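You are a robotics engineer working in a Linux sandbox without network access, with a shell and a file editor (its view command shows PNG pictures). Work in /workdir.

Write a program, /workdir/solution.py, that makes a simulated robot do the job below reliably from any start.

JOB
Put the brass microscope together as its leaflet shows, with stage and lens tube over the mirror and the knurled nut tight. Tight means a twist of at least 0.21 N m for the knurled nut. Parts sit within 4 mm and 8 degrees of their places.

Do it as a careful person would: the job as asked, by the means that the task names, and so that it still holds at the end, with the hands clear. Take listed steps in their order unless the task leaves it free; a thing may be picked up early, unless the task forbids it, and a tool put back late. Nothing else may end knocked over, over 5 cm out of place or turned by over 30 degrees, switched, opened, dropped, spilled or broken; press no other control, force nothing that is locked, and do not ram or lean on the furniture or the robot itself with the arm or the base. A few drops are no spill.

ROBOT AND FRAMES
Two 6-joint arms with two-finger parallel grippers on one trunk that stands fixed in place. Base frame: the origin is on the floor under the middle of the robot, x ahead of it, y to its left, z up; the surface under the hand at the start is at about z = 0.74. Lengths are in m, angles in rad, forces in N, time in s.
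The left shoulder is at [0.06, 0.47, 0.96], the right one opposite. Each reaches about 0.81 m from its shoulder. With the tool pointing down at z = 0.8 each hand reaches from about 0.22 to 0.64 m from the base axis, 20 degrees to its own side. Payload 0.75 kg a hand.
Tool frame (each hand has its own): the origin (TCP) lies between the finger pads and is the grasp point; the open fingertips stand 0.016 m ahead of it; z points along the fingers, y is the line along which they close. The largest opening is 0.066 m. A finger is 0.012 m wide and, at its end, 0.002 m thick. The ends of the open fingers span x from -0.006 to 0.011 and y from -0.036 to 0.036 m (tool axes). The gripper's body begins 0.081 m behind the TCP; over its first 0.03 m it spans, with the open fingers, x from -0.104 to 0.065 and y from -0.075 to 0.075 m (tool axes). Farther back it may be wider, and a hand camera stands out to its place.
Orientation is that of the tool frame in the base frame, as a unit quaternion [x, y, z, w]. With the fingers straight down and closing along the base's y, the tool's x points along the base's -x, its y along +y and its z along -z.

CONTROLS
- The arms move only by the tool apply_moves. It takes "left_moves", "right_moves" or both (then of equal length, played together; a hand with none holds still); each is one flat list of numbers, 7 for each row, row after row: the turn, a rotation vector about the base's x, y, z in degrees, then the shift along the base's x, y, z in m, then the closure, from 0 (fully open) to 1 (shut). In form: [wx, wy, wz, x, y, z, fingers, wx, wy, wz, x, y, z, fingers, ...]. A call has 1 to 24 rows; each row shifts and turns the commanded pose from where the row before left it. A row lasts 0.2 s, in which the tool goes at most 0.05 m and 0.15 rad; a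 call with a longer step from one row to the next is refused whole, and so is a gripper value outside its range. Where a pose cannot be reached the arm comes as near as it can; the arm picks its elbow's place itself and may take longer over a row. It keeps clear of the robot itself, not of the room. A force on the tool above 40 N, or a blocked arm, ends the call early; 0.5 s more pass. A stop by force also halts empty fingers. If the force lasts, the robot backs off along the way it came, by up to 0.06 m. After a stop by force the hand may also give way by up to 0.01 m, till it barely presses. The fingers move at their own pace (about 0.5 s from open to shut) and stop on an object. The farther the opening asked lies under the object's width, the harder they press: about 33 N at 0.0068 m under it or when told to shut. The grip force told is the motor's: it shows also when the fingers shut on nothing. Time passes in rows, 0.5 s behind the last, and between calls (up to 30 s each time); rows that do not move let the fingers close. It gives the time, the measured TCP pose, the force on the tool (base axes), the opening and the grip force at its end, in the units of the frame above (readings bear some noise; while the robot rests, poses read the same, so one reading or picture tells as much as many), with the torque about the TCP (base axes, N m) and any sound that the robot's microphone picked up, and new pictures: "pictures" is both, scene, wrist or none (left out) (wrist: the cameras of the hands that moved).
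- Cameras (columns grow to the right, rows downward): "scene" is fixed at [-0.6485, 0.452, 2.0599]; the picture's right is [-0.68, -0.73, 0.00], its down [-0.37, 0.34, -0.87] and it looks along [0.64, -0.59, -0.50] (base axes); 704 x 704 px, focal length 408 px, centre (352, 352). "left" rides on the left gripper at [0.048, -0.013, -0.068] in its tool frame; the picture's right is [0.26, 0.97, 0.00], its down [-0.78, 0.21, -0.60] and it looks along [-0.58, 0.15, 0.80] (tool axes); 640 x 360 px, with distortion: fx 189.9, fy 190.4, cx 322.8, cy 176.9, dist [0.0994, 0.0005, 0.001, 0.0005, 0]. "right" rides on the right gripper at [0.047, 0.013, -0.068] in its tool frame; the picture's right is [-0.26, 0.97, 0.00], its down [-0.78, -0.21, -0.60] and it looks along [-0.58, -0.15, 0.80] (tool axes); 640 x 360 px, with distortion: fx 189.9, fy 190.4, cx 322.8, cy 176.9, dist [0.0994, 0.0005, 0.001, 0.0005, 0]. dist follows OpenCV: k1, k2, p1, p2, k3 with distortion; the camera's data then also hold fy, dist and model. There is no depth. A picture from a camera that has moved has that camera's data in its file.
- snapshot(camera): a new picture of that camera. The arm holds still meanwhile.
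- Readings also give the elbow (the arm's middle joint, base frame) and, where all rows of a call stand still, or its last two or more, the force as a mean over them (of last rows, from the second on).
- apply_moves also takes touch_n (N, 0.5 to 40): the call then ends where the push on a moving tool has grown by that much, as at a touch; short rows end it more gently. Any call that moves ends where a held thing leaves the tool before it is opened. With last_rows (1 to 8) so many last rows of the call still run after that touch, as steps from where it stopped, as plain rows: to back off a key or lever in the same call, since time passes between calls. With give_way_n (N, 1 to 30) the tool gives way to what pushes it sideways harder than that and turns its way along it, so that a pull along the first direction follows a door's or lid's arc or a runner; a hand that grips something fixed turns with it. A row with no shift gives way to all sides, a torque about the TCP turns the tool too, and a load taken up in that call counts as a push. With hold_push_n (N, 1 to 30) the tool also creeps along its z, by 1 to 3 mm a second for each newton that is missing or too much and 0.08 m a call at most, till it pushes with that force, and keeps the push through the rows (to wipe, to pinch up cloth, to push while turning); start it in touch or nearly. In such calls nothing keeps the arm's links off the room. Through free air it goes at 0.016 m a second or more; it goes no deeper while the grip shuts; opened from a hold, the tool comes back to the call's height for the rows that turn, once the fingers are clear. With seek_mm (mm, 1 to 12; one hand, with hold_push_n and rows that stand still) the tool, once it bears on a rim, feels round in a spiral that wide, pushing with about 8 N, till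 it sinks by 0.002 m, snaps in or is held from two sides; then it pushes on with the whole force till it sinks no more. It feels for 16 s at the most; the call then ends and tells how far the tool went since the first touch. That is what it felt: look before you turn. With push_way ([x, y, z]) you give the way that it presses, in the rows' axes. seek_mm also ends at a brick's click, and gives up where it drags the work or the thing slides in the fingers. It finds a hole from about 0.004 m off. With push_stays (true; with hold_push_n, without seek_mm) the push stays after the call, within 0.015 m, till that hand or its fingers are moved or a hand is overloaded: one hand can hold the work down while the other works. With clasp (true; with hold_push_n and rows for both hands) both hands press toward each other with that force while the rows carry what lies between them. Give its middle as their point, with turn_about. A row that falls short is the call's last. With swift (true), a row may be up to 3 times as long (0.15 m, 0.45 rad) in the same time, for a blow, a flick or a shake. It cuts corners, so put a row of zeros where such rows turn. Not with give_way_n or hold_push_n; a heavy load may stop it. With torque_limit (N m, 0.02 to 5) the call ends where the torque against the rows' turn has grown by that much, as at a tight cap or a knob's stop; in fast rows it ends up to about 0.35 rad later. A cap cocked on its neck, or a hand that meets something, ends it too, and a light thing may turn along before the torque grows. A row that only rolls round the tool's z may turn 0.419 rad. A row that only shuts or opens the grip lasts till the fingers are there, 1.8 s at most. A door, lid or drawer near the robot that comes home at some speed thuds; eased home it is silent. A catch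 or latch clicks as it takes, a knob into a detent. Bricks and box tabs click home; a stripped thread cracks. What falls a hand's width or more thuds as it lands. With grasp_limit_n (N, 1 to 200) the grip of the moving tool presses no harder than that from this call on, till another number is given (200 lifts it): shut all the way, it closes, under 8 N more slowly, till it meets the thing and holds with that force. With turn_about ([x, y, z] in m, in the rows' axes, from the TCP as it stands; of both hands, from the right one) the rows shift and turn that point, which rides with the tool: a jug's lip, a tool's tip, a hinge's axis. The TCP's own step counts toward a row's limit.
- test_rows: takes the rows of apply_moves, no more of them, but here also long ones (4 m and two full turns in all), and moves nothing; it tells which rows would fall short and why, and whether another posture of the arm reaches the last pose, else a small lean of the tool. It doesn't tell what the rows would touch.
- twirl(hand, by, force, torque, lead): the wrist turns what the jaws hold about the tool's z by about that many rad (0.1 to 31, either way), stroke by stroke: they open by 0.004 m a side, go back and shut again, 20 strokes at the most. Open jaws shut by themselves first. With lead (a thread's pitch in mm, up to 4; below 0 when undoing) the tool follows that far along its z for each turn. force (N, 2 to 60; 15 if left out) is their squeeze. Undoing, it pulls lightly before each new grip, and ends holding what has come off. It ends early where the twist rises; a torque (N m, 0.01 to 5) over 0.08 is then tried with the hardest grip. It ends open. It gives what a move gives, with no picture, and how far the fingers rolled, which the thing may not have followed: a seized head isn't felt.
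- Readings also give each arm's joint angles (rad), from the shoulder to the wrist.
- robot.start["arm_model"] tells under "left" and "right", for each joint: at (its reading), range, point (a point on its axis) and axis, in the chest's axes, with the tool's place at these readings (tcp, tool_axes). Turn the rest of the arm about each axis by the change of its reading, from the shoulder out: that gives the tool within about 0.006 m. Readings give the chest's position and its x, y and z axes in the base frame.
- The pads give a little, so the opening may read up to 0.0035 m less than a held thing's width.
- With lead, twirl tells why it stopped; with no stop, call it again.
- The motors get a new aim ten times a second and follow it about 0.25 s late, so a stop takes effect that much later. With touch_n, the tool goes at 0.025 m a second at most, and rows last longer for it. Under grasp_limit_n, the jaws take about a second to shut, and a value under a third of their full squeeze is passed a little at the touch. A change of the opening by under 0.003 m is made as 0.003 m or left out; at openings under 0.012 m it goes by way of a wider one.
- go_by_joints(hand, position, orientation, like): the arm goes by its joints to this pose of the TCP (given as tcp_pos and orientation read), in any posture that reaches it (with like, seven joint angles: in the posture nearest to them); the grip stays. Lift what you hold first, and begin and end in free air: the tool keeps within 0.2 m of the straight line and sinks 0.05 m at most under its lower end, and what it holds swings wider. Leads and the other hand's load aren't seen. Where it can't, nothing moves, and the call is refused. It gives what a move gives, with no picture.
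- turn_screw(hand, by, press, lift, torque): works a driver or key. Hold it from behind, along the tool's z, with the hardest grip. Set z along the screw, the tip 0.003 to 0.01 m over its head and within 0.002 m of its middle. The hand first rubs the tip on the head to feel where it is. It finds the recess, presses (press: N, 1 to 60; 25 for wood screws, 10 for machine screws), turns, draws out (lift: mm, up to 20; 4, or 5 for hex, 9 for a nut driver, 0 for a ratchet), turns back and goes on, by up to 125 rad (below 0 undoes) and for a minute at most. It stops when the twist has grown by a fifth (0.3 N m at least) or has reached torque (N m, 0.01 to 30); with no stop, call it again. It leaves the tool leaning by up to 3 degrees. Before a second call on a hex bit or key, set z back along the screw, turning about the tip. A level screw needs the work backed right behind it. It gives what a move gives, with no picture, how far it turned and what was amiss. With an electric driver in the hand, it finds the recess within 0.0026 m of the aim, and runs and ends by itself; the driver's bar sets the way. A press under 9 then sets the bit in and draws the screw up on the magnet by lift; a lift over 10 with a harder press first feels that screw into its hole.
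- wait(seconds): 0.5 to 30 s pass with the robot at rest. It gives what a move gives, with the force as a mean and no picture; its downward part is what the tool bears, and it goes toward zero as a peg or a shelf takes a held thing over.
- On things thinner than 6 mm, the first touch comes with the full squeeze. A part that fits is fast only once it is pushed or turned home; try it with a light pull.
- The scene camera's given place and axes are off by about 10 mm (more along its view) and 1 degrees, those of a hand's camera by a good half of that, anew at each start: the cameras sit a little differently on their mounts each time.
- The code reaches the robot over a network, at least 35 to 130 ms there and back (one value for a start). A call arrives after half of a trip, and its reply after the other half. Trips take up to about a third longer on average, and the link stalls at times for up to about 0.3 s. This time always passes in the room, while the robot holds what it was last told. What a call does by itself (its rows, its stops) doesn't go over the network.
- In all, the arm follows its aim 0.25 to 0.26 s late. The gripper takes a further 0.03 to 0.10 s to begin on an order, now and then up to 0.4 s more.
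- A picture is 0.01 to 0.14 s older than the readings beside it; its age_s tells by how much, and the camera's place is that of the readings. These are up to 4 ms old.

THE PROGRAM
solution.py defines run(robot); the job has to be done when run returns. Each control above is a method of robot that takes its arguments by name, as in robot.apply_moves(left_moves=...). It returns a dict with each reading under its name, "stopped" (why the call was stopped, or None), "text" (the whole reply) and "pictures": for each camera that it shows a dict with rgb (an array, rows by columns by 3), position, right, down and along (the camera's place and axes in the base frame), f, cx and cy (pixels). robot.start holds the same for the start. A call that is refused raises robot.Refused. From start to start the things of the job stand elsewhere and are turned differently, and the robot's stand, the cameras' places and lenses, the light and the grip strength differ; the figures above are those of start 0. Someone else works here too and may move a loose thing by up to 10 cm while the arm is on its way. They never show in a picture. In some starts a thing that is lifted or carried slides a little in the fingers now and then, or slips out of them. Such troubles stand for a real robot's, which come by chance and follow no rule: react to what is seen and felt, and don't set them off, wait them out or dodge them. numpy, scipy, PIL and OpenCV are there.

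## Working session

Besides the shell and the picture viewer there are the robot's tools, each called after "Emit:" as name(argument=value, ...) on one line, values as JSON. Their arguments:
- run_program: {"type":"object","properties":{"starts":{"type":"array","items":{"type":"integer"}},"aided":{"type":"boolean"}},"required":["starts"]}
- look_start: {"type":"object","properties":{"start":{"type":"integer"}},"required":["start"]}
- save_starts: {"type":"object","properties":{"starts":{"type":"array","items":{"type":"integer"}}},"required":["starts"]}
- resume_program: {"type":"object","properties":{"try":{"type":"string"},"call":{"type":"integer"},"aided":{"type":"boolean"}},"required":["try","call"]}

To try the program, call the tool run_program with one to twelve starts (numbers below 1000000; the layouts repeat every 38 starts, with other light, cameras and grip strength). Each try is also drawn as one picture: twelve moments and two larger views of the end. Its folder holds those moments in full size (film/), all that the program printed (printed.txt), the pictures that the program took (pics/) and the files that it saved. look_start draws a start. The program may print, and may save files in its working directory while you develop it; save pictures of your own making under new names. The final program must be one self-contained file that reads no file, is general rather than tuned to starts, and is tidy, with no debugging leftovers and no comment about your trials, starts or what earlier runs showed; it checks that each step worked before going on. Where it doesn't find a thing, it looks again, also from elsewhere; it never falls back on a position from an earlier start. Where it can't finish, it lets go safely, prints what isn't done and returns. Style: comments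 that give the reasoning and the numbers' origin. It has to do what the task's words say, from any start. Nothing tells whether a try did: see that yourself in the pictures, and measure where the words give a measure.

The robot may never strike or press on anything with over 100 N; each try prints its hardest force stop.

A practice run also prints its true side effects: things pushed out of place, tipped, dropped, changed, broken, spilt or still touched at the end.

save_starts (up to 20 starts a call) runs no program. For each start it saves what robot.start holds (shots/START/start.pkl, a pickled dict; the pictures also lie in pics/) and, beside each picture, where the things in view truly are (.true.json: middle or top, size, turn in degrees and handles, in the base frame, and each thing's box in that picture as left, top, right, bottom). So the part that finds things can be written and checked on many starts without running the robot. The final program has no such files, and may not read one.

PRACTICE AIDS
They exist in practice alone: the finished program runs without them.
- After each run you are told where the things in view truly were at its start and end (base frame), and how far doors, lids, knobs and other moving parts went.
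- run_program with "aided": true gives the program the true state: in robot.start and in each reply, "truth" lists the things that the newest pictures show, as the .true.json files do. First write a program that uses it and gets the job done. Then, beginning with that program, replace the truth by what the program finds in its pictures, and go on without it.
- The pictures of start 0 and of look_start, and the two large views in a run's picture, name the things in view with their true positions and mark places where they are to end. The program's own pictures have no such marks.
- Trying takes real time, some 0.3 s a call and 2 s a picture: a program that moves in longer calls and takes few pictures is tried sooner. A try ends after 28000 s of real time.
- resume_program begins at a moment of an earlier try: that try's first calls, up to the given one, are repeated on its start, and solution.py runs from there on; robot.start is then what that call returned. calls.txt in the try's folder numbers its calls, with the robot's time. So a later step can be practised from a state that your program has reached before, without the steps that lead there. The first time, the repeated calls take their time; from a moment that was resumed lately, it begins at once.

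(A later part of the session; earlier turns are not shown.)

```bash
cd /workdir; cat src/e_arm.py src/f_belief.py src/g_hand.py
```

```text
# ------------------------------------------------------------------ the robot
SIDES = ("left", "right")
FULL_GAP = 66 * MM
FINGERTIP = np.array([2.0, 0, 15.5]) * MM  # the middle between the fingers' ends, in the tool frame


def mount(side):
    """The hand camera in the tool frame, as it is meant to sit."""
    s = 1 if side == "left" else -1
    axes = [[0.2564 * s, -0.7757, -0.5766], [0.9666, 0.206 * s, 0.1527 * s], [0, -0.5965, 0.8026]]
    return pose(Rotation.from_matrix(axes).as_matrix(), (0.0475, -0.0127 * s, -0.068))


@functools.lru_cache
def fingers(gap_mm):
    """Both fingers' blades, then their roots, in the tool frame; measured in the hand's pictures."""
    blade = np.vstack([box((-1.9, 8.2), (0, 1.8), [15.2]), box((-16.9, 17.5), (3, 17), [-28])])
    root = np.vstack([box((-17.4, 18), (2.5, 18), [-26]), box([40], (4, 26), [-50]), box((-24, 40), (4, 26), [-72])])
    return [Solid(BLACK, (piece + (0, gap_mm / 2, 0)) * (1, side, 1)) for piece in (blade, root) for side in (1, -1)]


@functools.lru_cache
def jaws(gap_mm):
    return Body(fingers(gap_mm))


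# The fingers' rail, the camera, the bracket at the back and the wrist in the tool frame, measured in
# the other hand's pictures; then the forearm as seen from the wrist.
PALM = Body([Solid(BLACK, box((-29, 29), (-76, 76), (-114, -78))),
             Solid(BLACK, box((27, 67), (-30, 30), (-102, -66))),
             Solid(BLACK, np.vstack([box((-106, -27), (-38, 38), [-101]), box((-128, -27), (-38, 38), (-160, -130))])),
             Solid(BLACK, box((-45, 45), (-45, 45), (-240, -111)))])
FOREARM = Body([Solid(BLACK, box((-300, 0), (-45, 45), (-45, 45)))])


def about(axis, angle):
    """Turns about x, y or z (0, 1, 2) by each of these angles."""
    i, j = (axis + 1) % 3, (axis + 2) % 3
    out = np.zeros(np.shape(angle) + (4, 4)) + np.eye(4)
    out[..., i, i] = out[..., j, j] = np.cos(angle)
    out[..., j, i], out[..., i, j] = np.sin(angle), -np.sin(angle)
    return out


class Arm:
    """The six joints that move, with the lengths and ranges of the robot's arm_model."""
    AXES = (2, 1, 1, 0, 1, 0)
    UPPER, FOREARM, HAND = np.array([0.06, 0, 0.3]), 0.3, 0.19975
    LINKS = (np.eye(4), pose(rot(y=-np.pi / 2), UPPER), shift(FOREARM), np.eye(4), np.eye(4),
             pose(rot(y=np.pi / 2), (HAND, 0, 0)))
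    # Narrower than the true ranges: clear of the stops, of a stretched elbow and of a straight wrist.
    LOW = np.array([-2.9, -1.7, 0.55, -2.9, 0.3, -2.95])
    HIGH = np.array([2.9, 1.17, 2.9, 2.9, 2.1, 2.95])

    def __init__(self, side):
        s = -1 if side == "left" else 1
        self.signs = np.array([s, 1, 1, s, 1, s])
        self.shoulder = np.array([0.06, -0.47 * s, 0.96])

    def frames(self, joints):
        """Each joint's frame, and last the tool's."""
        frames = [pose(at=self.shoulder)]
        for number, (axis, link) in enumerate(zip(self.AXES, self.LINKS)):
            frames.append(frames[-1] @ about(axis, self.signs[number] * joints[..., number]) @ link)
        return frames

    def tool(self, joints):
        return self.frames(joints)[-1]

    def slopes(self, joints):
        """The change of the tool's pose for each joint's turn."""
        *frames, tool = self.frames(joints)
        return np.array([carry_change(inv(tool) @ frame)[:, axis] for frame, axis in zip(frames, self.AXES)]).T * self.signs

    def joints(self, tool):
        """The joints for one tool pose or many; a pose out of reach gives a stretched elbow."""
        wrist = tool[..., :3, 3] - self.HAND * tool[..., :3, 2] - self.shoulder
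        upper, crank = norm(self.UPPER), np.arctan2(self.UPPER[0], self.UPPER[2])
        bend = np.arccos(np.clip((norm(wrist) ** 2 - upper ** 2 - self.FOREARM ** 2) / (2 * upper * self.FOREARM), -1, 1))
        swing = np.arctan2(wrist[..., 1], wrist[..., 0])
        lift = (np.arctan2(norm(wrist[..., :2]), wrist[..., 2]) - crank
                - np.arctan2(self.FOREARM * np.sin(bend), upper + self.FOREARM * np.cos(bend)))
        rest = about(1, np.pi / 2 - lift - bend - crank) @ about(2, -swing) @ tool @ about(1, -np.pi / 2)
        return self.signs * np.stack([swing, lift, bend + crank, np.arctan2(rest[..., 1, 0], -rest[..., 2, 0]),
                                      np.arccos(np.clip(rest[..., 0, 0], -1, 1)),
                                      np.arctan2(rest[..., 0, 1], rest[..., 0, 2])], -1)

    def lifted(self, joints, heights):
        """The joints with the tool raised by each height, and drawn in where it would get out of reach."""
        tools = np.array([raised(self.tool(joints), height) for height in heights])
        wrists = tools[:, :3, 3] - self.HAND * tools[:, :3, 2] - self.shoulder
        reach = np.sqrt(max(0.57, norm(wrists[0])) ** 2 - wrists[:, 2:] ** 2)
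        tools[:, :2, 3] -= wrists[:, :2] * np.maximum(0, 1 - reach / norm(wrists[:, :2])[:, None])
        return np.clip(self.joints(tools), np.minimum(self.LOW, joints), np.maximum(self.HIGH, joints))

    def room(self, joints):
        """The least angle left to any joint; below zero the pose is out of reach."""
        return np.minimum(joints - self.LOW, self.HIGH - joints).min(-1)


ARMS = {side: Arm(side) for side in SIDES}


# ------------------------------------------------------------------ belief
# The tool truly lies some degrees and millimetres from where the motors read it.
# Nearly all of that is a fixed offset in each joint and in the camera's mount;
# what is left (the "slack") changes as the posture does.
JOINT_DOUBT = np.array([1.1, 0.7, 0.8, 2.5, 1.8, 2.2]) * DEG
MOUNT_DOUBT = spread(0.5 * DEG, np.array([3.5, 3.5, 8]) * MM)
SLACK = spread(0.22 * DEG, 1.0 * MM)
SLACK_MEMORY = 2.0  # rad of joint travel


class Belief:
    """Where everything is, as one extended Kalman filter.

    Each frame hangs on a parent: the room (None), an arm, a tool or the foot. So
    a picture of any known thing also corrects the arm that took it."""

    def __init__(self):
        self.parent, self.local, self.slot = {}, {}, {}
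        self.covariance = np.zeros((0, 0))
        self.read, self.offset = {}, {}
        for side in SIDES:
            self.offset[side] = np.zeros(6)
            self.reserve(side + " arm", np.diag(JOINT_DOUBT ** 2))
            self.add(side, side + " arm", np.eye(4), SLACK)
            self.add(side + " camera", side, mount(side), MOUNT_DOUBT)

    def reserve(self, name, covariance):
        if name not in self.slot:
            self.slot[name] = slice(len(self.covariance), len(self.covariance) + 6)
            self.covariance = np.pad(self.covariance, (0, 6))
        slot = self.slot[name]
        self.covariance[slot] = self.covariance[:, slot] = 0
        self.covariance[slot, slot] = covariance

    def add(self, name, parent, local, covariance):
        self.parent[name], self.local[name] = parent, local
        self.reserve(name, covariance)

    def forget(self, name):
        self.parent.pop(name, None)

    def things(self):
        return [name for name in PARTS if name in self.parent]

    def loosen(self, name, covariance):
        # How a round part is turned about its axis neither shows nor matters.
        counts = [1, 1, not (name in PARTS and PARTS[name].round), 1, 1, 1]
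        self.covariance[self.slot[name], self.slot[name]] += covariance * np.outer(counts, counts)

    def set_joints(self, side, joints):
        kept = np.exp(-norm(joints - self.read.get(side, joints)) / SLACK_MEMORY)
        self.read[side] = joints
        self.local[side] = changed(np.eye(4), kept * change_from(np.eye(4), self.local[side]))
        self.covariance[self.slot[side]] *= kept
        self.covariance[:, self.slot[side]] *= kept
        self.loosen(side, (1 - kept ** 2) * SLACK)

    def locate(self, name):
        """A frame's pose in the room, and how it changes with the filter's state."""
        slope = np.zeros((6, len(self.covariance)))
        if name is None:
            return np.eye(4), slope
        if name not in self.parent:
            side = name.split()[0]
            joints = self.read[side] + self.offset[side]
            slope[:, self.slot[name]] = ARMS[side].slopes(joints)
            return ARMS[side].tool(joints), slope
        place, slope = self.locate(self.parent[name])
        slope = carry_change(inv(self.local[name])) @ slope
        slope[:, self.slot[name]] += np.eye(6)
        return place @ self.local[name], slope

    def place(self, name):
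        if name is None:
            return np.eye(4)
        if name not in self.parent:
            side = name.split()[0]
            return ARMS[side].tool(self.read[side] + self.offset[side])
        return self.place(self.parent[name]) @ self.local[name]

    def between(self, frame, name):
        """The pose of `name` in `frame`, and how it changes with the state."""
        (a, a_slope), (b, b_slope) = self.locate(frame), self.locate(name)
        return inv(a) @ b, b_slope - carry_change(inv(b) @ a) @ a_slope

    def doubt(self, frame, name):
        slope = self.between(frame, name)[1]
        return slope @ self.covariance @ slope.T

    def hang(self, name, parent):
        """From now on the thing moves with this parent."""
        self.local[name], slope = self.between(parent, name)
        self.parent[name] = parent
        change = np.eye(len(self.covariance))
        change[self.slot[name]] = slope
        self.covariance = change @ self.covariance @ change.T

    def measure(self, frame, name, information, pull, noise=np.zeros((6, 6))):
        """Take in a measurement of `name` in `frame`; pull is the information times its difference from the belief."""
        slope = self.between(frame, name)[1]
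        across = self.covariance @ slope.T
        gain = across @ np.linalg.inv(np.eye(6) + information @ (slope @ across + noise))
        self.covariance -= gain @ information @ across.T
        self.covariance = (self.covariance + self.covariance.T) / 2
        step = gain @ pull
        for side in SIDES:
            self.offset[side] = self.offset[side] + step[self.slot[side + " arm"]]
        for each in self.parent:
            self.local[each] = changed(self.local[each], step[self.slot[each]])

    def know(self, frame, name, local, turn, move):
        """Take in that `name` has this pose in `frame`, to within these deviations; what is unknown is infinite."""
        information = np.diag(1 / np.diag(spread(turn, move)))
        self.measure(frame, name, information, information @ change_from(self.between(frame, name)[0], local))


# ------------------------------------------------------------------ moving
class Trouble(Exception):
    """A step didn't work out; `names` are the things whose places are now in doubt."""

    def __init__(self, what, *names):
        super().__init__(what)
        self.names = names


class Hand:
    """Moves one arm to true poses.

    The joints are soft (about 0.3 N for each millimetre at the tool) and have
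    friction, so the command has to lead the tool. Quick moves leave an error of
    several millimetres. Near things the hand goes in short steps, each of which
    takes out most of the last one's error; that holds it to about a millimetre."""
    GAIN = 0.7
    MOST_LEAD = np.array([4 * DEG] * 3 + [12 * MM, 12 * MM, 18 * MM])  # some 5 N on anything in the way
    HOIST = 1.5 * DEG  # the shoulder's friction: it needs this much more lead to rise than to sink

    def __init__(self, rig, side):
        self.rig, self.belief, self.side, self.arm = rig, rig.belief, side, ARMS[side]
        self.command = None
        self.astray = False  # a row fell short, so the robot's commanded pose isn't known
        self.rising = False
        self.lag = 0.0  # how far the tool trails its command when it sinks freely
        self.closure = 0.0
        self.holds = None

    def read(self, reply):
        # The TCP's position is told more finely than the joints are.
        self.reading = self.arm.tool(np.delete(reply[self.side + "_joint angles"], 2))
        self.reading[:3, 3] = reply[self.side + "_tcp_pos"]
        self.joints = self.arm.joints(self.reading)
        self.gap = reply[self.side + "_finger_gap"]
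        self.twist = self.reading[:3, 2] @ reply[self.side + "_ft_torque"]
        self.belief.set_joints(self.side, self.joints)
        if self.command is None or reply.get("stopped"):
            self.command, self.rising, self.astray = self.reading, False, False
        elif any(key.startswith(self.side) and "reach" in key for key in reply):
            self.command, self.astray = self.reading, True

    @property
    def place(self):
        return self.belief.place(self.side)

    def joints_for(self, tool):
        """What the motors read when the tool truly has this pose."""
        return self.arm.joints(tool @ inv(self.belief.local[self.side])) - self.belief.offset[self.side]

    def hoisted(self, joints, part):
        return self.arm.tool(joints - np.multiply.outer(part, [0, self.HOIST, 0, 0, 0, 0]))

    def play(self, commands, rest=0, picture=False, **options):
        """Send commanded poses as rows, then `rest` rows that stand still."""
        commands = [*commands, *[commands[-1] if len(commands) else self.command] * rest]
        for first in range(0, len(commands), 24):
            tools = np.array([self.command, *commands[first:first + 24]])
            rows = difference(tools[:-1], tools[1:]) / np.repeat([DEG, 1], 3)
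            rows = np.c_[rows, np.full(len(rows), self.closure)]
            self.command = tools[-1]
            shows = "wrist" if picture and first + 24 >= len(commands) else "none"
            reply = self.rig.call("apply_moves", **{self.side + "_moves": rows.ravel().tolist()}, pictures=shows, **options)
            if reply["stopped"] or self.astray:
                break
        if self.holds and self.gap < min(hold.width for hold in PARTS[self.holds].holds) - 5 * MM:
            raise Trouble(f"the {self.holds} slipped out of the fingers", self.holds)
        if reply["stopped"] and "torque_limit" not in options:
            raise Trouble(f"the {self.side} hand was stopped: {reply['stopped']}")
        return reply

    def regain(self):
        """Give the robot a commanded pose that is known again; only for free air."""
        self.rig.call("go_by_joints", hand=self.side, position=self.reading[:3, 3].tolist(),
                      orientation=Rotation.from_matrix(self.reading[:3, :3]).as_quat().tolist(),
                      like=np.insert(self.joints, 2, 0).tolist())
        self.rising = self.astray = False

    def follow(self, way, pace=0.035):
        """Go quickly through these closely spaced joint positions, `pace` metres a row."""
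        if self.astray:
            self.regain()
        steps = difference(self.arm.tool(way[:-1]), self.arm.tool(way[1:]))
        # A row may turn by 0.15 rad; the move starts and ends gently.
        rows = np.r_[0, np.cumsum(np.maximum(norm(steps[:, 3:]) / pace, norm(steps[:, :3]) / 0.115))]
        speed = np.r_[0.25, 0.6, np.ones(int(rows[-1])), 0.6, 0.25]
        marks = np.r_[0, np.cumsum(speed)] / speed.sum() * rows[-1]
        aims = np.array([np.interp(marks, rows, angles) for angles in way.T]).T
        # The present lead fades on the way, and the shoulder gets its own wherever it has to rise.
        lead = difference(self.arm.tool(aims[0]), self.command)
        commands, hoist = [], 0.0
        for number, (before, aim) in enumerate(zip(aims, aims[1:]), 1):
            hoist = np.clip(hoist + np.clip((before[1] - aim[1]) / DEG, -0.34, 0.34), 0, 1)
            commands.append(moved(self.hoisted(aim, hoist), lead * max(0, 1 - number / 4)))
        self.rising, self.lag = hoist > 0.5, 0.0
        self.play(commands, rest=2)
        if self.astray:
            raise Trouble(f"the {self.side} arm didn't reach a pose on its way")

    def step(self, aim, onward, gain=GAIN, most_lead=MOST_LEAD, push=None):
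        """Move the command on from one true pose to the next, and towards `aim` by a part of the error there.

        With `push`, the height isn't steered: the command lies that much lower than free sinking needs."""
        aim, onward = self.joints_for(np.array([aim, onward]))
        before = self.reading
        lead = difference(self.hoisted(aim, self.rising), self.command) + gain * difference(before, self.arm.tool(aim))
        goal = self.arm.tool(onward)
        climb = (goal - before)[2, 3]
        self.rising = push is None and climb > (-1.5 * MM if self.rising else 4 * MM)
        lead = np.clip(lead, -most_lead, most_lead)
        if push is not None:
            lead[5] = -climb - self.lag - push
        self.play(straight(self.command, moved(self.hoisted(onward, self.rising), lead), 5 * MM, 1.5 * DEG)[1:])
        if push is None and (before - self.reading)[2, 3] > 2.5 * MM:
            self.lag += 0.6 * ((self.reading - self.command)[2, 3] - self.lag)

    def steer(self, goal, tolerance=1.2 * MM, point=(0, 0, 0), stride=10 * MM, tries=8, **options):
        """Straight to a true pose nearby, till `point` of the tool's frame is within `tolerance` sideways."""
        way = straight(self.place, goal, stride, 10 * DEG)
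        for aim, onward in zip(way, way[1:]):
            self.step(aim, onward, **options)
        for _ in range(tries):
            off = apply(goal, point) - apply(self.place, point)
            # Friction in the shoulder makes the height the least exact, and the hardest to win back.
            if max(norm(off[:2]), -off[2] / 1.5, off[2] / 3.5, norm(difference(self.place, goal)[:3]) / 12) < tolerance:
                break
            self.step(goal, goal, **options)
        return apply(self.place, point) - apply(goal, point)

    def rise(self, height):
        """Straight up, slowly at first while the fingers may still be next to something."""
        start = self.place
        marks = [0, *np.arange(5 * MM, min(height, 20 * MM), 7 * MM), *np.arange(30 * MM, height, 20 * MM), height]
        for low, high in zip(marks, marks[1:]):
            self.step(raised(start, low), raised(start, high))
        for _ in range(4):
            if (self.place - start)[2, 3] > height - 5 * MM:
                break
            self.step(raised(start, height), raised(start, height))

    def roll(self, angle, per_row=0.3, **options):
        """Turn about the tool's own axis."""
        angles = np.linspace(0, angle, 2 + int(abs(angle) / per_row))[1:]
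        return self.play(self.command @ about(2, angles), **options)

    def set_gap(self, gap, **options):
        self.closure = float(np.clip(1 - gap / FULL_GAP, 0, 1))
        self.play([], rest=2, **options)

    def shut(self, force):
        self.set_gap(0, grasp_limit_n=force)
        self.play([], rest=3)


class Rig:
    """The robot, and what is believed about it and the parts."""

    def __init__(self, robot):
        self.robot = robot
        self.belief = Belief()
        self.hands = {side: Hand(self, side) for side in SIDES}
        for hand in self.hands.values():
            hand.read(robot.start)

    def call(self, name, **arguments):
        reply = getattr(self.robot, name)(**arguments)
        for hand in self.hands.values():
            hand.read(reply)
        return reply

    def picture(self, hand):
        view = View(hand.play([], rest=1, picture=True)["pictures"][hand.side])
        view.side, view.joints, view.gap = hand.side, hand.joints, round(hand.gap / MM)
        return view

    def fit(self, view, name, extra=np.zeros((6, 6))):
        """Look for a thing's edges near where it is believed to be."""
        belief, camera = self.belief, view.side + " camera"
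        tool = inv(belief.local[camera])
        held = belief.parent[name] == view.side
        view.hidden[:] = 0 if held else cv2.dilate(view.cover(fingers(view.gap), tool), np.ones((7, 7), np.uint8))
        from_room = inv(belief.place(camera))
        others = [(PARTS[other].solids, from_room @ belief.place(other)) for other in belief.things() if other != name]
        if held:
            others.append((fingers(view.gap), tool))
        covariance = 1.5 * belief.doubt(camera, name) + spread(0.3 * DEG, 0.5 * MM) + extra
        return Fit(view, PARTS[name].solids, from_room @ belief.place(name), covariance, others)

    def take_in(self, view, name, fit):
        # What the model's own errors leave open, more so along the line of sight.
        sight = inv(fit.place)[:3, 3]
        noise = spread(0.25 * DEG, 0.15 * MM)
        noise[3:, 3:] += np.outer(sight, sight) * 0.003 ** 2
        self.belief.measure(view.side + " camera", name, fit.information, fit.pull, noise)
```

```bash
cd /workdir; cat src/h_plan.py
```

```text
# ------------------------------------------------------------------ planning
CELL = 4 * MM
CORNER = np.array([0.12, -0.52])  # of the part of the table that the hands can reach
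CELLS = np.array([190, 280])
TURNS = about(2, np.arange(24) * 15 * DEG)
HOVER = 45 * MM  # over a thing before it is taken, and after it is left
ABOVE_ENTRY = 25 * MM
SPARE = 16 * MM  # the fingers open this much wider than a part
# Costs are in units of about one radian of lean.
EXTRA_MOVE, IN_THE_WAY = 2.5, 4.0


def cells_of(points):
    """The index of each point's cell in a map of the table."""
    index = np.clip(np.rint((points[..., :2] - CORNER) / CELL), 0, CELLS - 1).astype(int)
    return index[..., 0], index[..., 1]


def distance_map(points):
    empty = np.ones(CELLS, bool)
    empty[cells_of(points)] = False
    return ndimage.distance_transform_edt(empty) * CELL if len(points) else np.ones(CELLS)


def aimed(lean, heading):
    """The tool pointing down with its x to this heading, the wrist leaning that way."""
    return rot(z=heading) @ rot(y=lean) @ rot(x=np.pi)


def lean_of(tools):
    return np.arccos(np.clip(-tools[..., 2, 2], -1, 1))


class Grip:
    """The tool's pose in a part's frame, and the opening there."""

    def __init__(self, tool, width, firm=True):
        self.tool, self.width, self.firm = tool, width, firm


@functools.lru_cache
def grips(name):
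    """The grips at which only the pads touch the part."""
    part = PARTS[name]
    every = [Grip(pose(aimed(lean * DEG, side), hold.pinch) @ shift(*(0, 0, hold.depth) - FINGERTIP), hold.width, hold.firm)
             for hold in part.holds for side in hold.sides for lean in range(-135, 140, 5)]
    return [grip for grip in every if PALM.distance(part.points, grip.tool).min() > 3 * MM
            and jaws(round(grip.width / MM)).distance(part.points, grip.tool).min() > -1.5 * MM]


# The nut is turned with the tool's own axis on the screw, and the fingertips 6 mm above the nut's underside.
TURNING_GRIP = Grip(pose(aimed(0, 0), (0, 0, 6 * MM + FINGERTIP[2])), PARTS["nut"].holds[0].width)


class Stop:
    """One end of a move: the part's place, the hand's way down to it, and the loose parts in that way."""

    def __init__(self, cost=np.inf, place=None, sweep=(), blockers=()):
        self.cost, self.place, self.sweep, self.blockers = cost, place, list(sweep), set(blockers)


class Move:
    """One hand takes a thing by `grip` and leaves it on the "table", in the "block" or at its "seat"."""

    def __init__(self, name, hand, grip, start, end, onto):
        self.name, self.hand, self.grip, self.start, self.end, self.onto = name, hand, grip, start, end, onto
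        self.cost = start.cost + end.cost
        self.blockers, self.sweep = start.blockers | end.blockers, start.sweep + end.sweep


def cost_of(choice):
    return choice.cost


class Scene:
    """The things at given places, for trying moves out.

    clutter: points on everything that isn't part of the kit. table: the map of the
    cells that are known to be bare table or to lie under a part."""

    def __init__(self, hands, places, clutter, table):
        self.hands, self.places, self.clutter, self.table = hands, places, clutter, table
        self.clouds = {name: apply(place, PARTS[name].points) for name, place in places.items()}
        self.loose = {name for name in ORDER if name in places and self.clouds[name][:, 2].min() < TABLE + 3 * MM}
        self.clouds["clutter"] = clutter

    def but(self, **places):
        return Scene(self.hands, {**self.places, **places}, self.clutter, self.table)

    def at_turn_of(self, name):
        return self.but(**{other: self.seat_of(other) for other in ORDER[:ORDER.index(name)]})

    def seat_of(self, name):
        return self.places["foot"] @ PARTS[name].seat

    def seated(self, name):
        """Within about two thirds of what the job allows; the rest is left for errors of measuring."""
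        if name not in self.places or any(hand.holds == name for hand in self.hands.values()):
            return False
        off = difference(self.seat_of(name), self.places[name])
        if name == "nut":
            off[5] -= np.clip(off[5], -THREAD, 0)
        turn = np.arccos(min(1, self.places[name][2, 2])) if PARTS[name].round else norm(off[:3])
        return norm(off[3:]) < 2.8 * MM and turn < 5 * DEG

    def lift_for(self, name):
        """How far a thing has to go straight up from where it is to be free."""
        if name == "foot":
            return 2 * HOVER
        off = (self.places[name] - self.seat_of(name))[:3, 3]
        return max(HOVER, PARTS[name].travel + ABOVE_ENTRY - off[2]) if norm(off[:2]) < 8 * MM < off[2] + 0.02 else HOVER

    def gaps(self, body, place, skip=()):
        """The distance to the table and to each thing nearby."""
        gaps = {"table": apply(place, body.corners)[:, 2].min() - TABLE}
        middle = apply(place, body.middle)
        for name, cloud in self.clouds.items():
            if name not in skip:
                offset = cloud - middle
                near = cloud[np.einsum("ij,ij->i", offset, offset) < (body.radius + 20 * MM) ** 2]
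                if len(near):
                    gaps[name] = body.distance(near, place).min()
        return gaps

    def bodies(self, hand, joints, gap):
        """The arm's bodies with their places, and the least distance that each should keep."""
        frames = hand.arm.frames(joints + hand.belief.offset[hand.side])
        return [(PALM, frames[-1], 7 * MM), (jaws(round(gap / MM)), frames[-1], 1.5 * MM), (FOREARM, frames[3], 7 * MM)]

    def clearance(self, hand, joints, gap, carried=None):
        """The least distance that the arm, and a part (name, pose in the tool) with it, keep from anything."""
        bodies = [(body, place) for body, place, _ in self.bodies(hand, joints, gap)]
        if carried:
            bodies.append((PARTS[carried[0]].body, bodies[0][1] @ carried[1]))
        return min(min(self.gaps(body, place, carried[:1] if carried else ()).values()) for body, place in bodies)

    def way(self, hand, goal, gap, carried=None):
        """Joint positions that lead to `goal`: up, across and down, no higher than it takes."""
        ends = np.array([hand.joints, goal])
        wanted = min(20 * MM, *[self.clearance(hand, end, gap, carried) - 2 * MM for end in ends])
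        heights = hand.arm.tool(ends)[:, 2, 3]
        best = (-np.inf, None)
        for level in [0, *np.arange(heights.max(), 1.12, 0.03)]:
            up, down = (hand.arm.lifted(end, np.linspace(0, max(0, level - z), 6)) for end, z in zip(ends, heights))
            corners = np.vstack([up, down[::-1]])
            way = np.vstack([np.linspace(a, b, 2 + int(np.abs(b - a).max() / 0.02)) for a, b in zip(corners, corners[1:])])
            # About every 2 cm that the palm's farthest corner goes.
            steps = difference(hand.arm.tool(way[:-1]), hand.arm.tool(way[1:]))
            gone = np.cumsum(norm(steps[:, 3:]) + 0.15 * norm(steps[:, :3])) // 0.02
            least = np.inf
            for joints in way[1:][np.diff(gone, prepend=0) > 0]:
                least = min(least, self.clearance(hand, joints, gap, carried))
                if least < best[0]:
                    break
            if least > best[0]:
                best = (least, way)
            if least >= wanted:
                break
        if best[0] < min(wanted, 3 * MM) - 3 * MM:
            raise Trouble(f"the {hand.side} hand has no free way")
        return best[1]

    def strain(self, hand, tools, rise):
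        """The cost of tool poses that are reached from `rise` above; infinite beyond the arm's reach."""
        joints = hand.joints_for(np.stack([tools, raised(tools, rise)]))
        room = hand.arm.room(joints).min(0)
        wrist = tools[..., :3, 3] - Arm.HAND * tools[..., :3, 2]
        # The palm would lie on the table, or the wrist come near the robot's mast.
        cramped = (wrist[..., 2] < TABLE + 0.1) | (norm(wrist[..., :2]) < 0.2)
        # A leaning wrist gives way under a push. Of the two ways to lean, the camera sees more from below.
        cost = lean_of(tools) ** 2 + 0.3 * np.maximum(0, tools[..., 2, 0]) + 0.04 * np.abs(joints[0, ..., 5])
        return np.where((room > 0.02) & ~cramped, cost + 3 * np.maximum(0, 0.3 - room), np.inf)

    def check(self, hand, name, grip, place, rise, cost):
        """The stop with the part at this place, if no more than loose parts are in the way."""
        part, sweep, hit = PARTS[name], [], set()
        for height in np.linspace(0, rise, 2 + int(rise / 0.05)):
            joints = hand.joints_for(raised(place @ grip.tool, height))
            for body, at, margin in self.bodies(hand, joints, grip.width + SPARE):
                gaps = self.gaps(body, at, [name])
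                # The fingertips may brush the table, and whatever the part itself rests on.
                brush = 3.5 * MM * (margin < 2 * MM)
                hit |= {other for other, gap in gaps.items() if gap < margin - brush * (other not in self.loose)}
                sweep.append((body, at))
                if hit - self.loose:
                    return Stop()
            if not np.allclose(place[:3, 2:], self.places[name][:3, 2:], atol=2 * MM):
                gaps = self.gaps(part.body, raised(place, height), [name])
                hit |= {other for other in self.loose if gaps.get(other, 1) < 8 * MM}
                sweep.append((part.body, raised(place, height)))
        return Stop(cost + IN_THE_WAY * len(hit) + (0 if grip.firm else 0.5), place, sweep, hit)

    def stop(self, hand, name, grip, place, rise):
        """The best stop at this place; a round part may be taken from any side."""
        places = place @ TURNS if PARTS[name].round else place[None]
        costs, best = self.strain(hand, places @ grip.tool, rise), Stop()
        for number in np.argsort(costs):
            if costs[number] >= best.cost:
                break
            best = min(best, self.check(hand, name, grip, places[number], rise, costs[number]), key=cost_of)
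        return best

    def takes(self, name):
        """Each hand and grip that can take the part, with the stop there."""
        for hand in self.hands.values():
            if hand.holds == name:
                yield hand, Grip(inv(hand.belief.local[name]), hand.gap), Stop(0, self.places[name])
                return
        for hand in self.hands.values():
            for grip in grips(name):
                stop = self.stop(hand, name, grip, self.places[name], self.lift_for(name))
                if stop.cost < np.inf:
                    yield hand, grip, stop

    def fitting(self, hand, name, grip):
        """The stop at the part's seat."""
        return self.stop(hand, name, grip, self.seat_of(name), PARTS[name].travel + ABOVE_ENTRY) if grip.firm else Stop()

    def spots(self, name):
        """Places where the part can be left for a while: the poses, what they are on and their costs."""
        part = PARTS[name]
        spots = []
        if name == "mirror":
            spots += [(self.seat_of(name) @ turn, "seat", 0.5) for turn in TURNS]
            if "block" in self.places:
                spots += [(self.places["block"] @ PEG_HOLE @ turn, "block", 0.0) for turn in TURNS]
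        taken = distance_map(np.vstack([cloud for other, cloud in self.clouds.items() if other != name]))
        room = np.minimum(taken, ndimage.distance_transform_edt(self.table) * CELL)
        grid = CORNER + CELL * np.stack(np.meshgrid(*[np.arange(0, n, 7) for n in CELLS]), -1).reshape(-1, 2)
        grid = grid[room[cells_of(grid)] > 28 * MM]
        tilt = np.arccos(np.clip(self.places[name][2, 2], -1, 1))
        for rest in part.rests if name != "mirror" else []:
            # A part is only laid on its side as a step from upside down towards upright.
            if rest[2, 2] < 0.99 and np.arccos(rest[2, 2]) > tilt - 20 * DEG:
                continue
            for turn in TURNS[:1] if part.round and rest[2, 2] > 0.99 else TURNS[::2]:
                base = turn @ rest
                base[:2, 3] -= apply(base, part.holds[0].pinch)[:2]
                outline = apply(base, part.points[::1 + len(part.points) // 40])[:, :2]
                free = room[cells_of(grid[:, None] + outline)].min(1)
                to_work = norm(grid - apply(self.places["foot"], (0.04, 0, 0))[:2])
                costs = (30 * np.maximum(0, 35 * MM - free) + norm(grid - self.places[name][:2, 3])
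                         + 100 * part.height * np.maximum(0, 0.17 - to_work))
                spots += [(shift(*at) @ base, "table", cost) for at, cost in zip(grid[free > 16 * MM], costs[free > 16 * MM])]
        return spots

    def relay(self, name, takes, keep_clear=(), later=None):
        """The best move to a spot from which the part can go on to its seat in the `later` scene; None if there is none."""
        part, spots, later = PARTS[name], self.spots(name), later or self.at_turn_of(name)
        if not spots or not takes:
            return None
        places, own = np.array([spot[0] for spot in spots]), np.array([spot[2] for spot in spots])
        spins = TURNS[::2] if part.round else TURNS[:1]
        fits = [(hand, grip, later.fitting(hand, name, grip)) for hand in self.hands.values() for grip in grips(name)]
        legs = (self, takes), (later, [each for each in fits if each[2].cost < np.inf])
        costs = [np.array([self.strain(hand, places[:, None] @ (spins @ grip.tool), HOVER).min(1) + stop.cost
                           for hand, grip, stop in ends]).reshape(-1, len(spots)) for _, ends in legs]
        # Without a next move in sight, it helps to bring the part nearer to upright, and to between the hands.
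        aimless = 12 + 6 * np.arccos(np.clip(places[:, 2, 2], -1, 1)) + 5 * norm(places[:, :2, 3] - (0.33, 0))
        hopes = own + costs[0].min(0) + np.minimum(costs[1].min(0, initial=np.inf), aimless)
        best, least, tried = None, np.inf, 0
        for spot in np.argsort(hopes):
            if hopes[spot] >= least - 0.05 or tried > 80:
                break
            points = apply(places[spot], part.points)
            if any(body.distance(points, at).min() < 20 * MM for body, at in keep_clear):
                continue
            tried += 1
            now, onward = (min((Move(name, hand, grip, stop, scene.stop(hand, name, grip, places[spot], HOVER), spots[spot][1])
                                for hand, grip, stop in (ends[number] for number in np.argsort(cost[:, spot])[:6])),
                               key=cost_of, default=Stop()) for (scene, ends), cost in zip(legs, costs))
            total = own[spot] + now.cost + min(onward.cost, aimless[spot])
            if total < least:
                best, least = now, total
        if best:
            best.cost = least + EXTRA_MOVE
        return best

    def plan(self, name):
        """The first move of the cheapest way to bring a part to its seat, or None."""
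        takes = list(self.takes(name))
        best = min((Move(name, hand, grip, stop, self.fitting(hand, name, grip), "seat") for hand, grip, stop in takes),
                   key=cost_of, default=Stop())
        if best.cost > EXTRA_MOVE + 0.5:
            best = min(best, self.relay(name, takes) or best, key=cost_of)
        return best if best.cost < np.inf else None

    def unblocked(self, move, keep_clear=(), depth=3):
        """The move itself, or first the one that takes a loose part out of its way."""
        if move is None or not move.blockers:
            return move
        if depth == 0:
            return None
        keep_clear = [*keep_clear, *move.sweep]
        after = self.but(**{move.name: move.end.place})
        moves = [self.relay(name, list(self.takes(name)), keep_clear, after.at_turn_of(name)) for name in sorted(move.blockers)]
        best = min(filter(None, moves), key=lambda each: (len(each.blockers), each.cost), default=None)
        return self.unblocked(best, keep_clear, depth - 1)

    def with_foresight(self, move):
        """The move itself, or first the one that fetches a part which it would put out of reach."""
        after = self.but(**{move.name: move.end.place})
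        for name in sorted(self.loose - {move.name} - move.blockers):
            if not any(after.takes(name)):
                early = self.unblocked(self.relay(name, list(self.takes(name)), move.sweep, after.at_turn_of(name)), move.sweep)
                if early:
                    return early
        return self.unblocked(move)

    def turning_room(self, hand, foot):
        """A hand's joint room, with the tool upright over the post of a foot at these places."""
        tools = foot[..., None, :, :] @ PARTS["nut"].seat @ TURNS[::6] @ TURNING_GRIP.tool
        return hand.arm.room(hand.joints_for(raised(tools, 0.03))).max(-1)

    def slide(self, goal):
        """The best way to slide the foot to this place by its post."""
        start, best, every = self.places["foot"], Stop(), grips("foot")
        way = straight(start, goal, 0.02, 12 * DEG)
        for hand in self.hands.values():
            costs = self.strain(hand, way[[0, -1], None] @ np.array([grip.tool for grip in every]), 2 * HOVER).sum(0)
            for number in np.argsort(costs)[:6]:
                if costs[number] < best.cost:
                    stops = [self.check(hand, "foot", every[number], place, 2 * HOVER, 0) for place in way]
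                    if all(stop.cost < np.inf for stop in stops):
                        blockers = set().union(*[stop.blockers for stop in stops])
                        end = Stop(costs[number] + IN_THE_WAY * len(blockers), goal, sum([stop.sweep for stop in stops], []), blockers)
                        best = min(best, Move("foot", hand, every[number], Stop(0, start), end, "table"), key=cost_of)
        return best

    def plan_foot(self):
        """Where the foot should stand: the move that slides it there, or None if it stands well.

        Far from both shoulders the tool can't stand upright over the post, as the nut needs it to."""
        start = self.places["foot"]
        steps = np.arange(-10, 11) * 0.02
        goals = np.array([moved(start, np.array([0, 0, turn * DEG, x, y, 0])) for x in steps for y in steps
                          for turn in (0, -15, 15, -30, 30, 45)])
        room = np.max([self.turning_room(hand, goals) for hand in self.hands.values()], 0)
        goals, room = goals[room > 0.17], room[room > 0.17]
        whole = difference(np.broadcast_to(start, goals.shape), goals)
        outline = PARTS["foot"].points[PARTS["foot"].points[:, 2] < 12 * MM][::4]
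        ways = np.stack([apply(moved(start, by * part), outline) for by in whole for part in np.linspace(0.2, 1, 5)])
        swept = cells_of(ways.reshape(len(goals), -1, 3))
        costs = 6 * norm(whole[:, 3:]) + 0.5 * np.abs(whole[:, 2]) + 8 * np.maximum(0, 0.3 - room)
        costs += np.where(norm(whole) > 1e-6, EXTRA_MOVE / 2 + np.where(self.table[swept].all(1), 0, np.inf), 0)
        in_the_way = np.zeros(len(goals))
        for name, cloud in self.clouds.items():
            if name in self.loose or name in ("block", "clutter"):
                distances = distance_map(cloud)
                limit = min(12 * MM, distances[cells_of(apply(start, outline))].min() - 1 * MM)
                in_the_way += np.where(distances[swept].min(1) < limit, IN_THE_WAY if name in self.loose else np.inf, 0)
        hopes = costs + in_the_way + self.mirror_hopes(goals)
        best, least = None, np.inf
        for number in np.argsort(hopes)[:25]:
            if hopes[number] >= least - 0.3:
                break
            move = self.slide(goals[number]) if norm(whole[number]) > 1e-6 else Stop(0)
            total = costs[number] + move.cost
            if total < least:
                # Parts that are in the foot's way will have been moved by then.
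                mirror = self.but(foot=goals[number], **{name: shift(z=-1) for name in move.blockers}).plan("mirror")
                total += mirror.cost if mirror else 50
            if total < least:
                best, least = move, total
        if best is None:
            raise Trouble("there is no place for the foot where a hand can turn the nut")
        return best if isinstance(best, Move) else None

    def mirror_hopes(self, feet):
        """Roughly what the mirror's move costs for a foot at each of these places."""
        seats, hopes = feet @ PARTS["mirror"].seat, np.full(len(feet), EXTRA_MOVE + 2.0)
        for hand in self.hands.values():
            for grip in grips("mirror"):
                # Only a wrist that leans away from the post clears it.
                if grip.tool[0, 2] < -0.17:
                    taking = self.strain(hand, self.places["mirror"] @ grip.tool, HOVER)
                    hopes = np.minimum(hopes, taking + self.strain(hand, seats @ grip.tool, HOVER))
        return hopes
```

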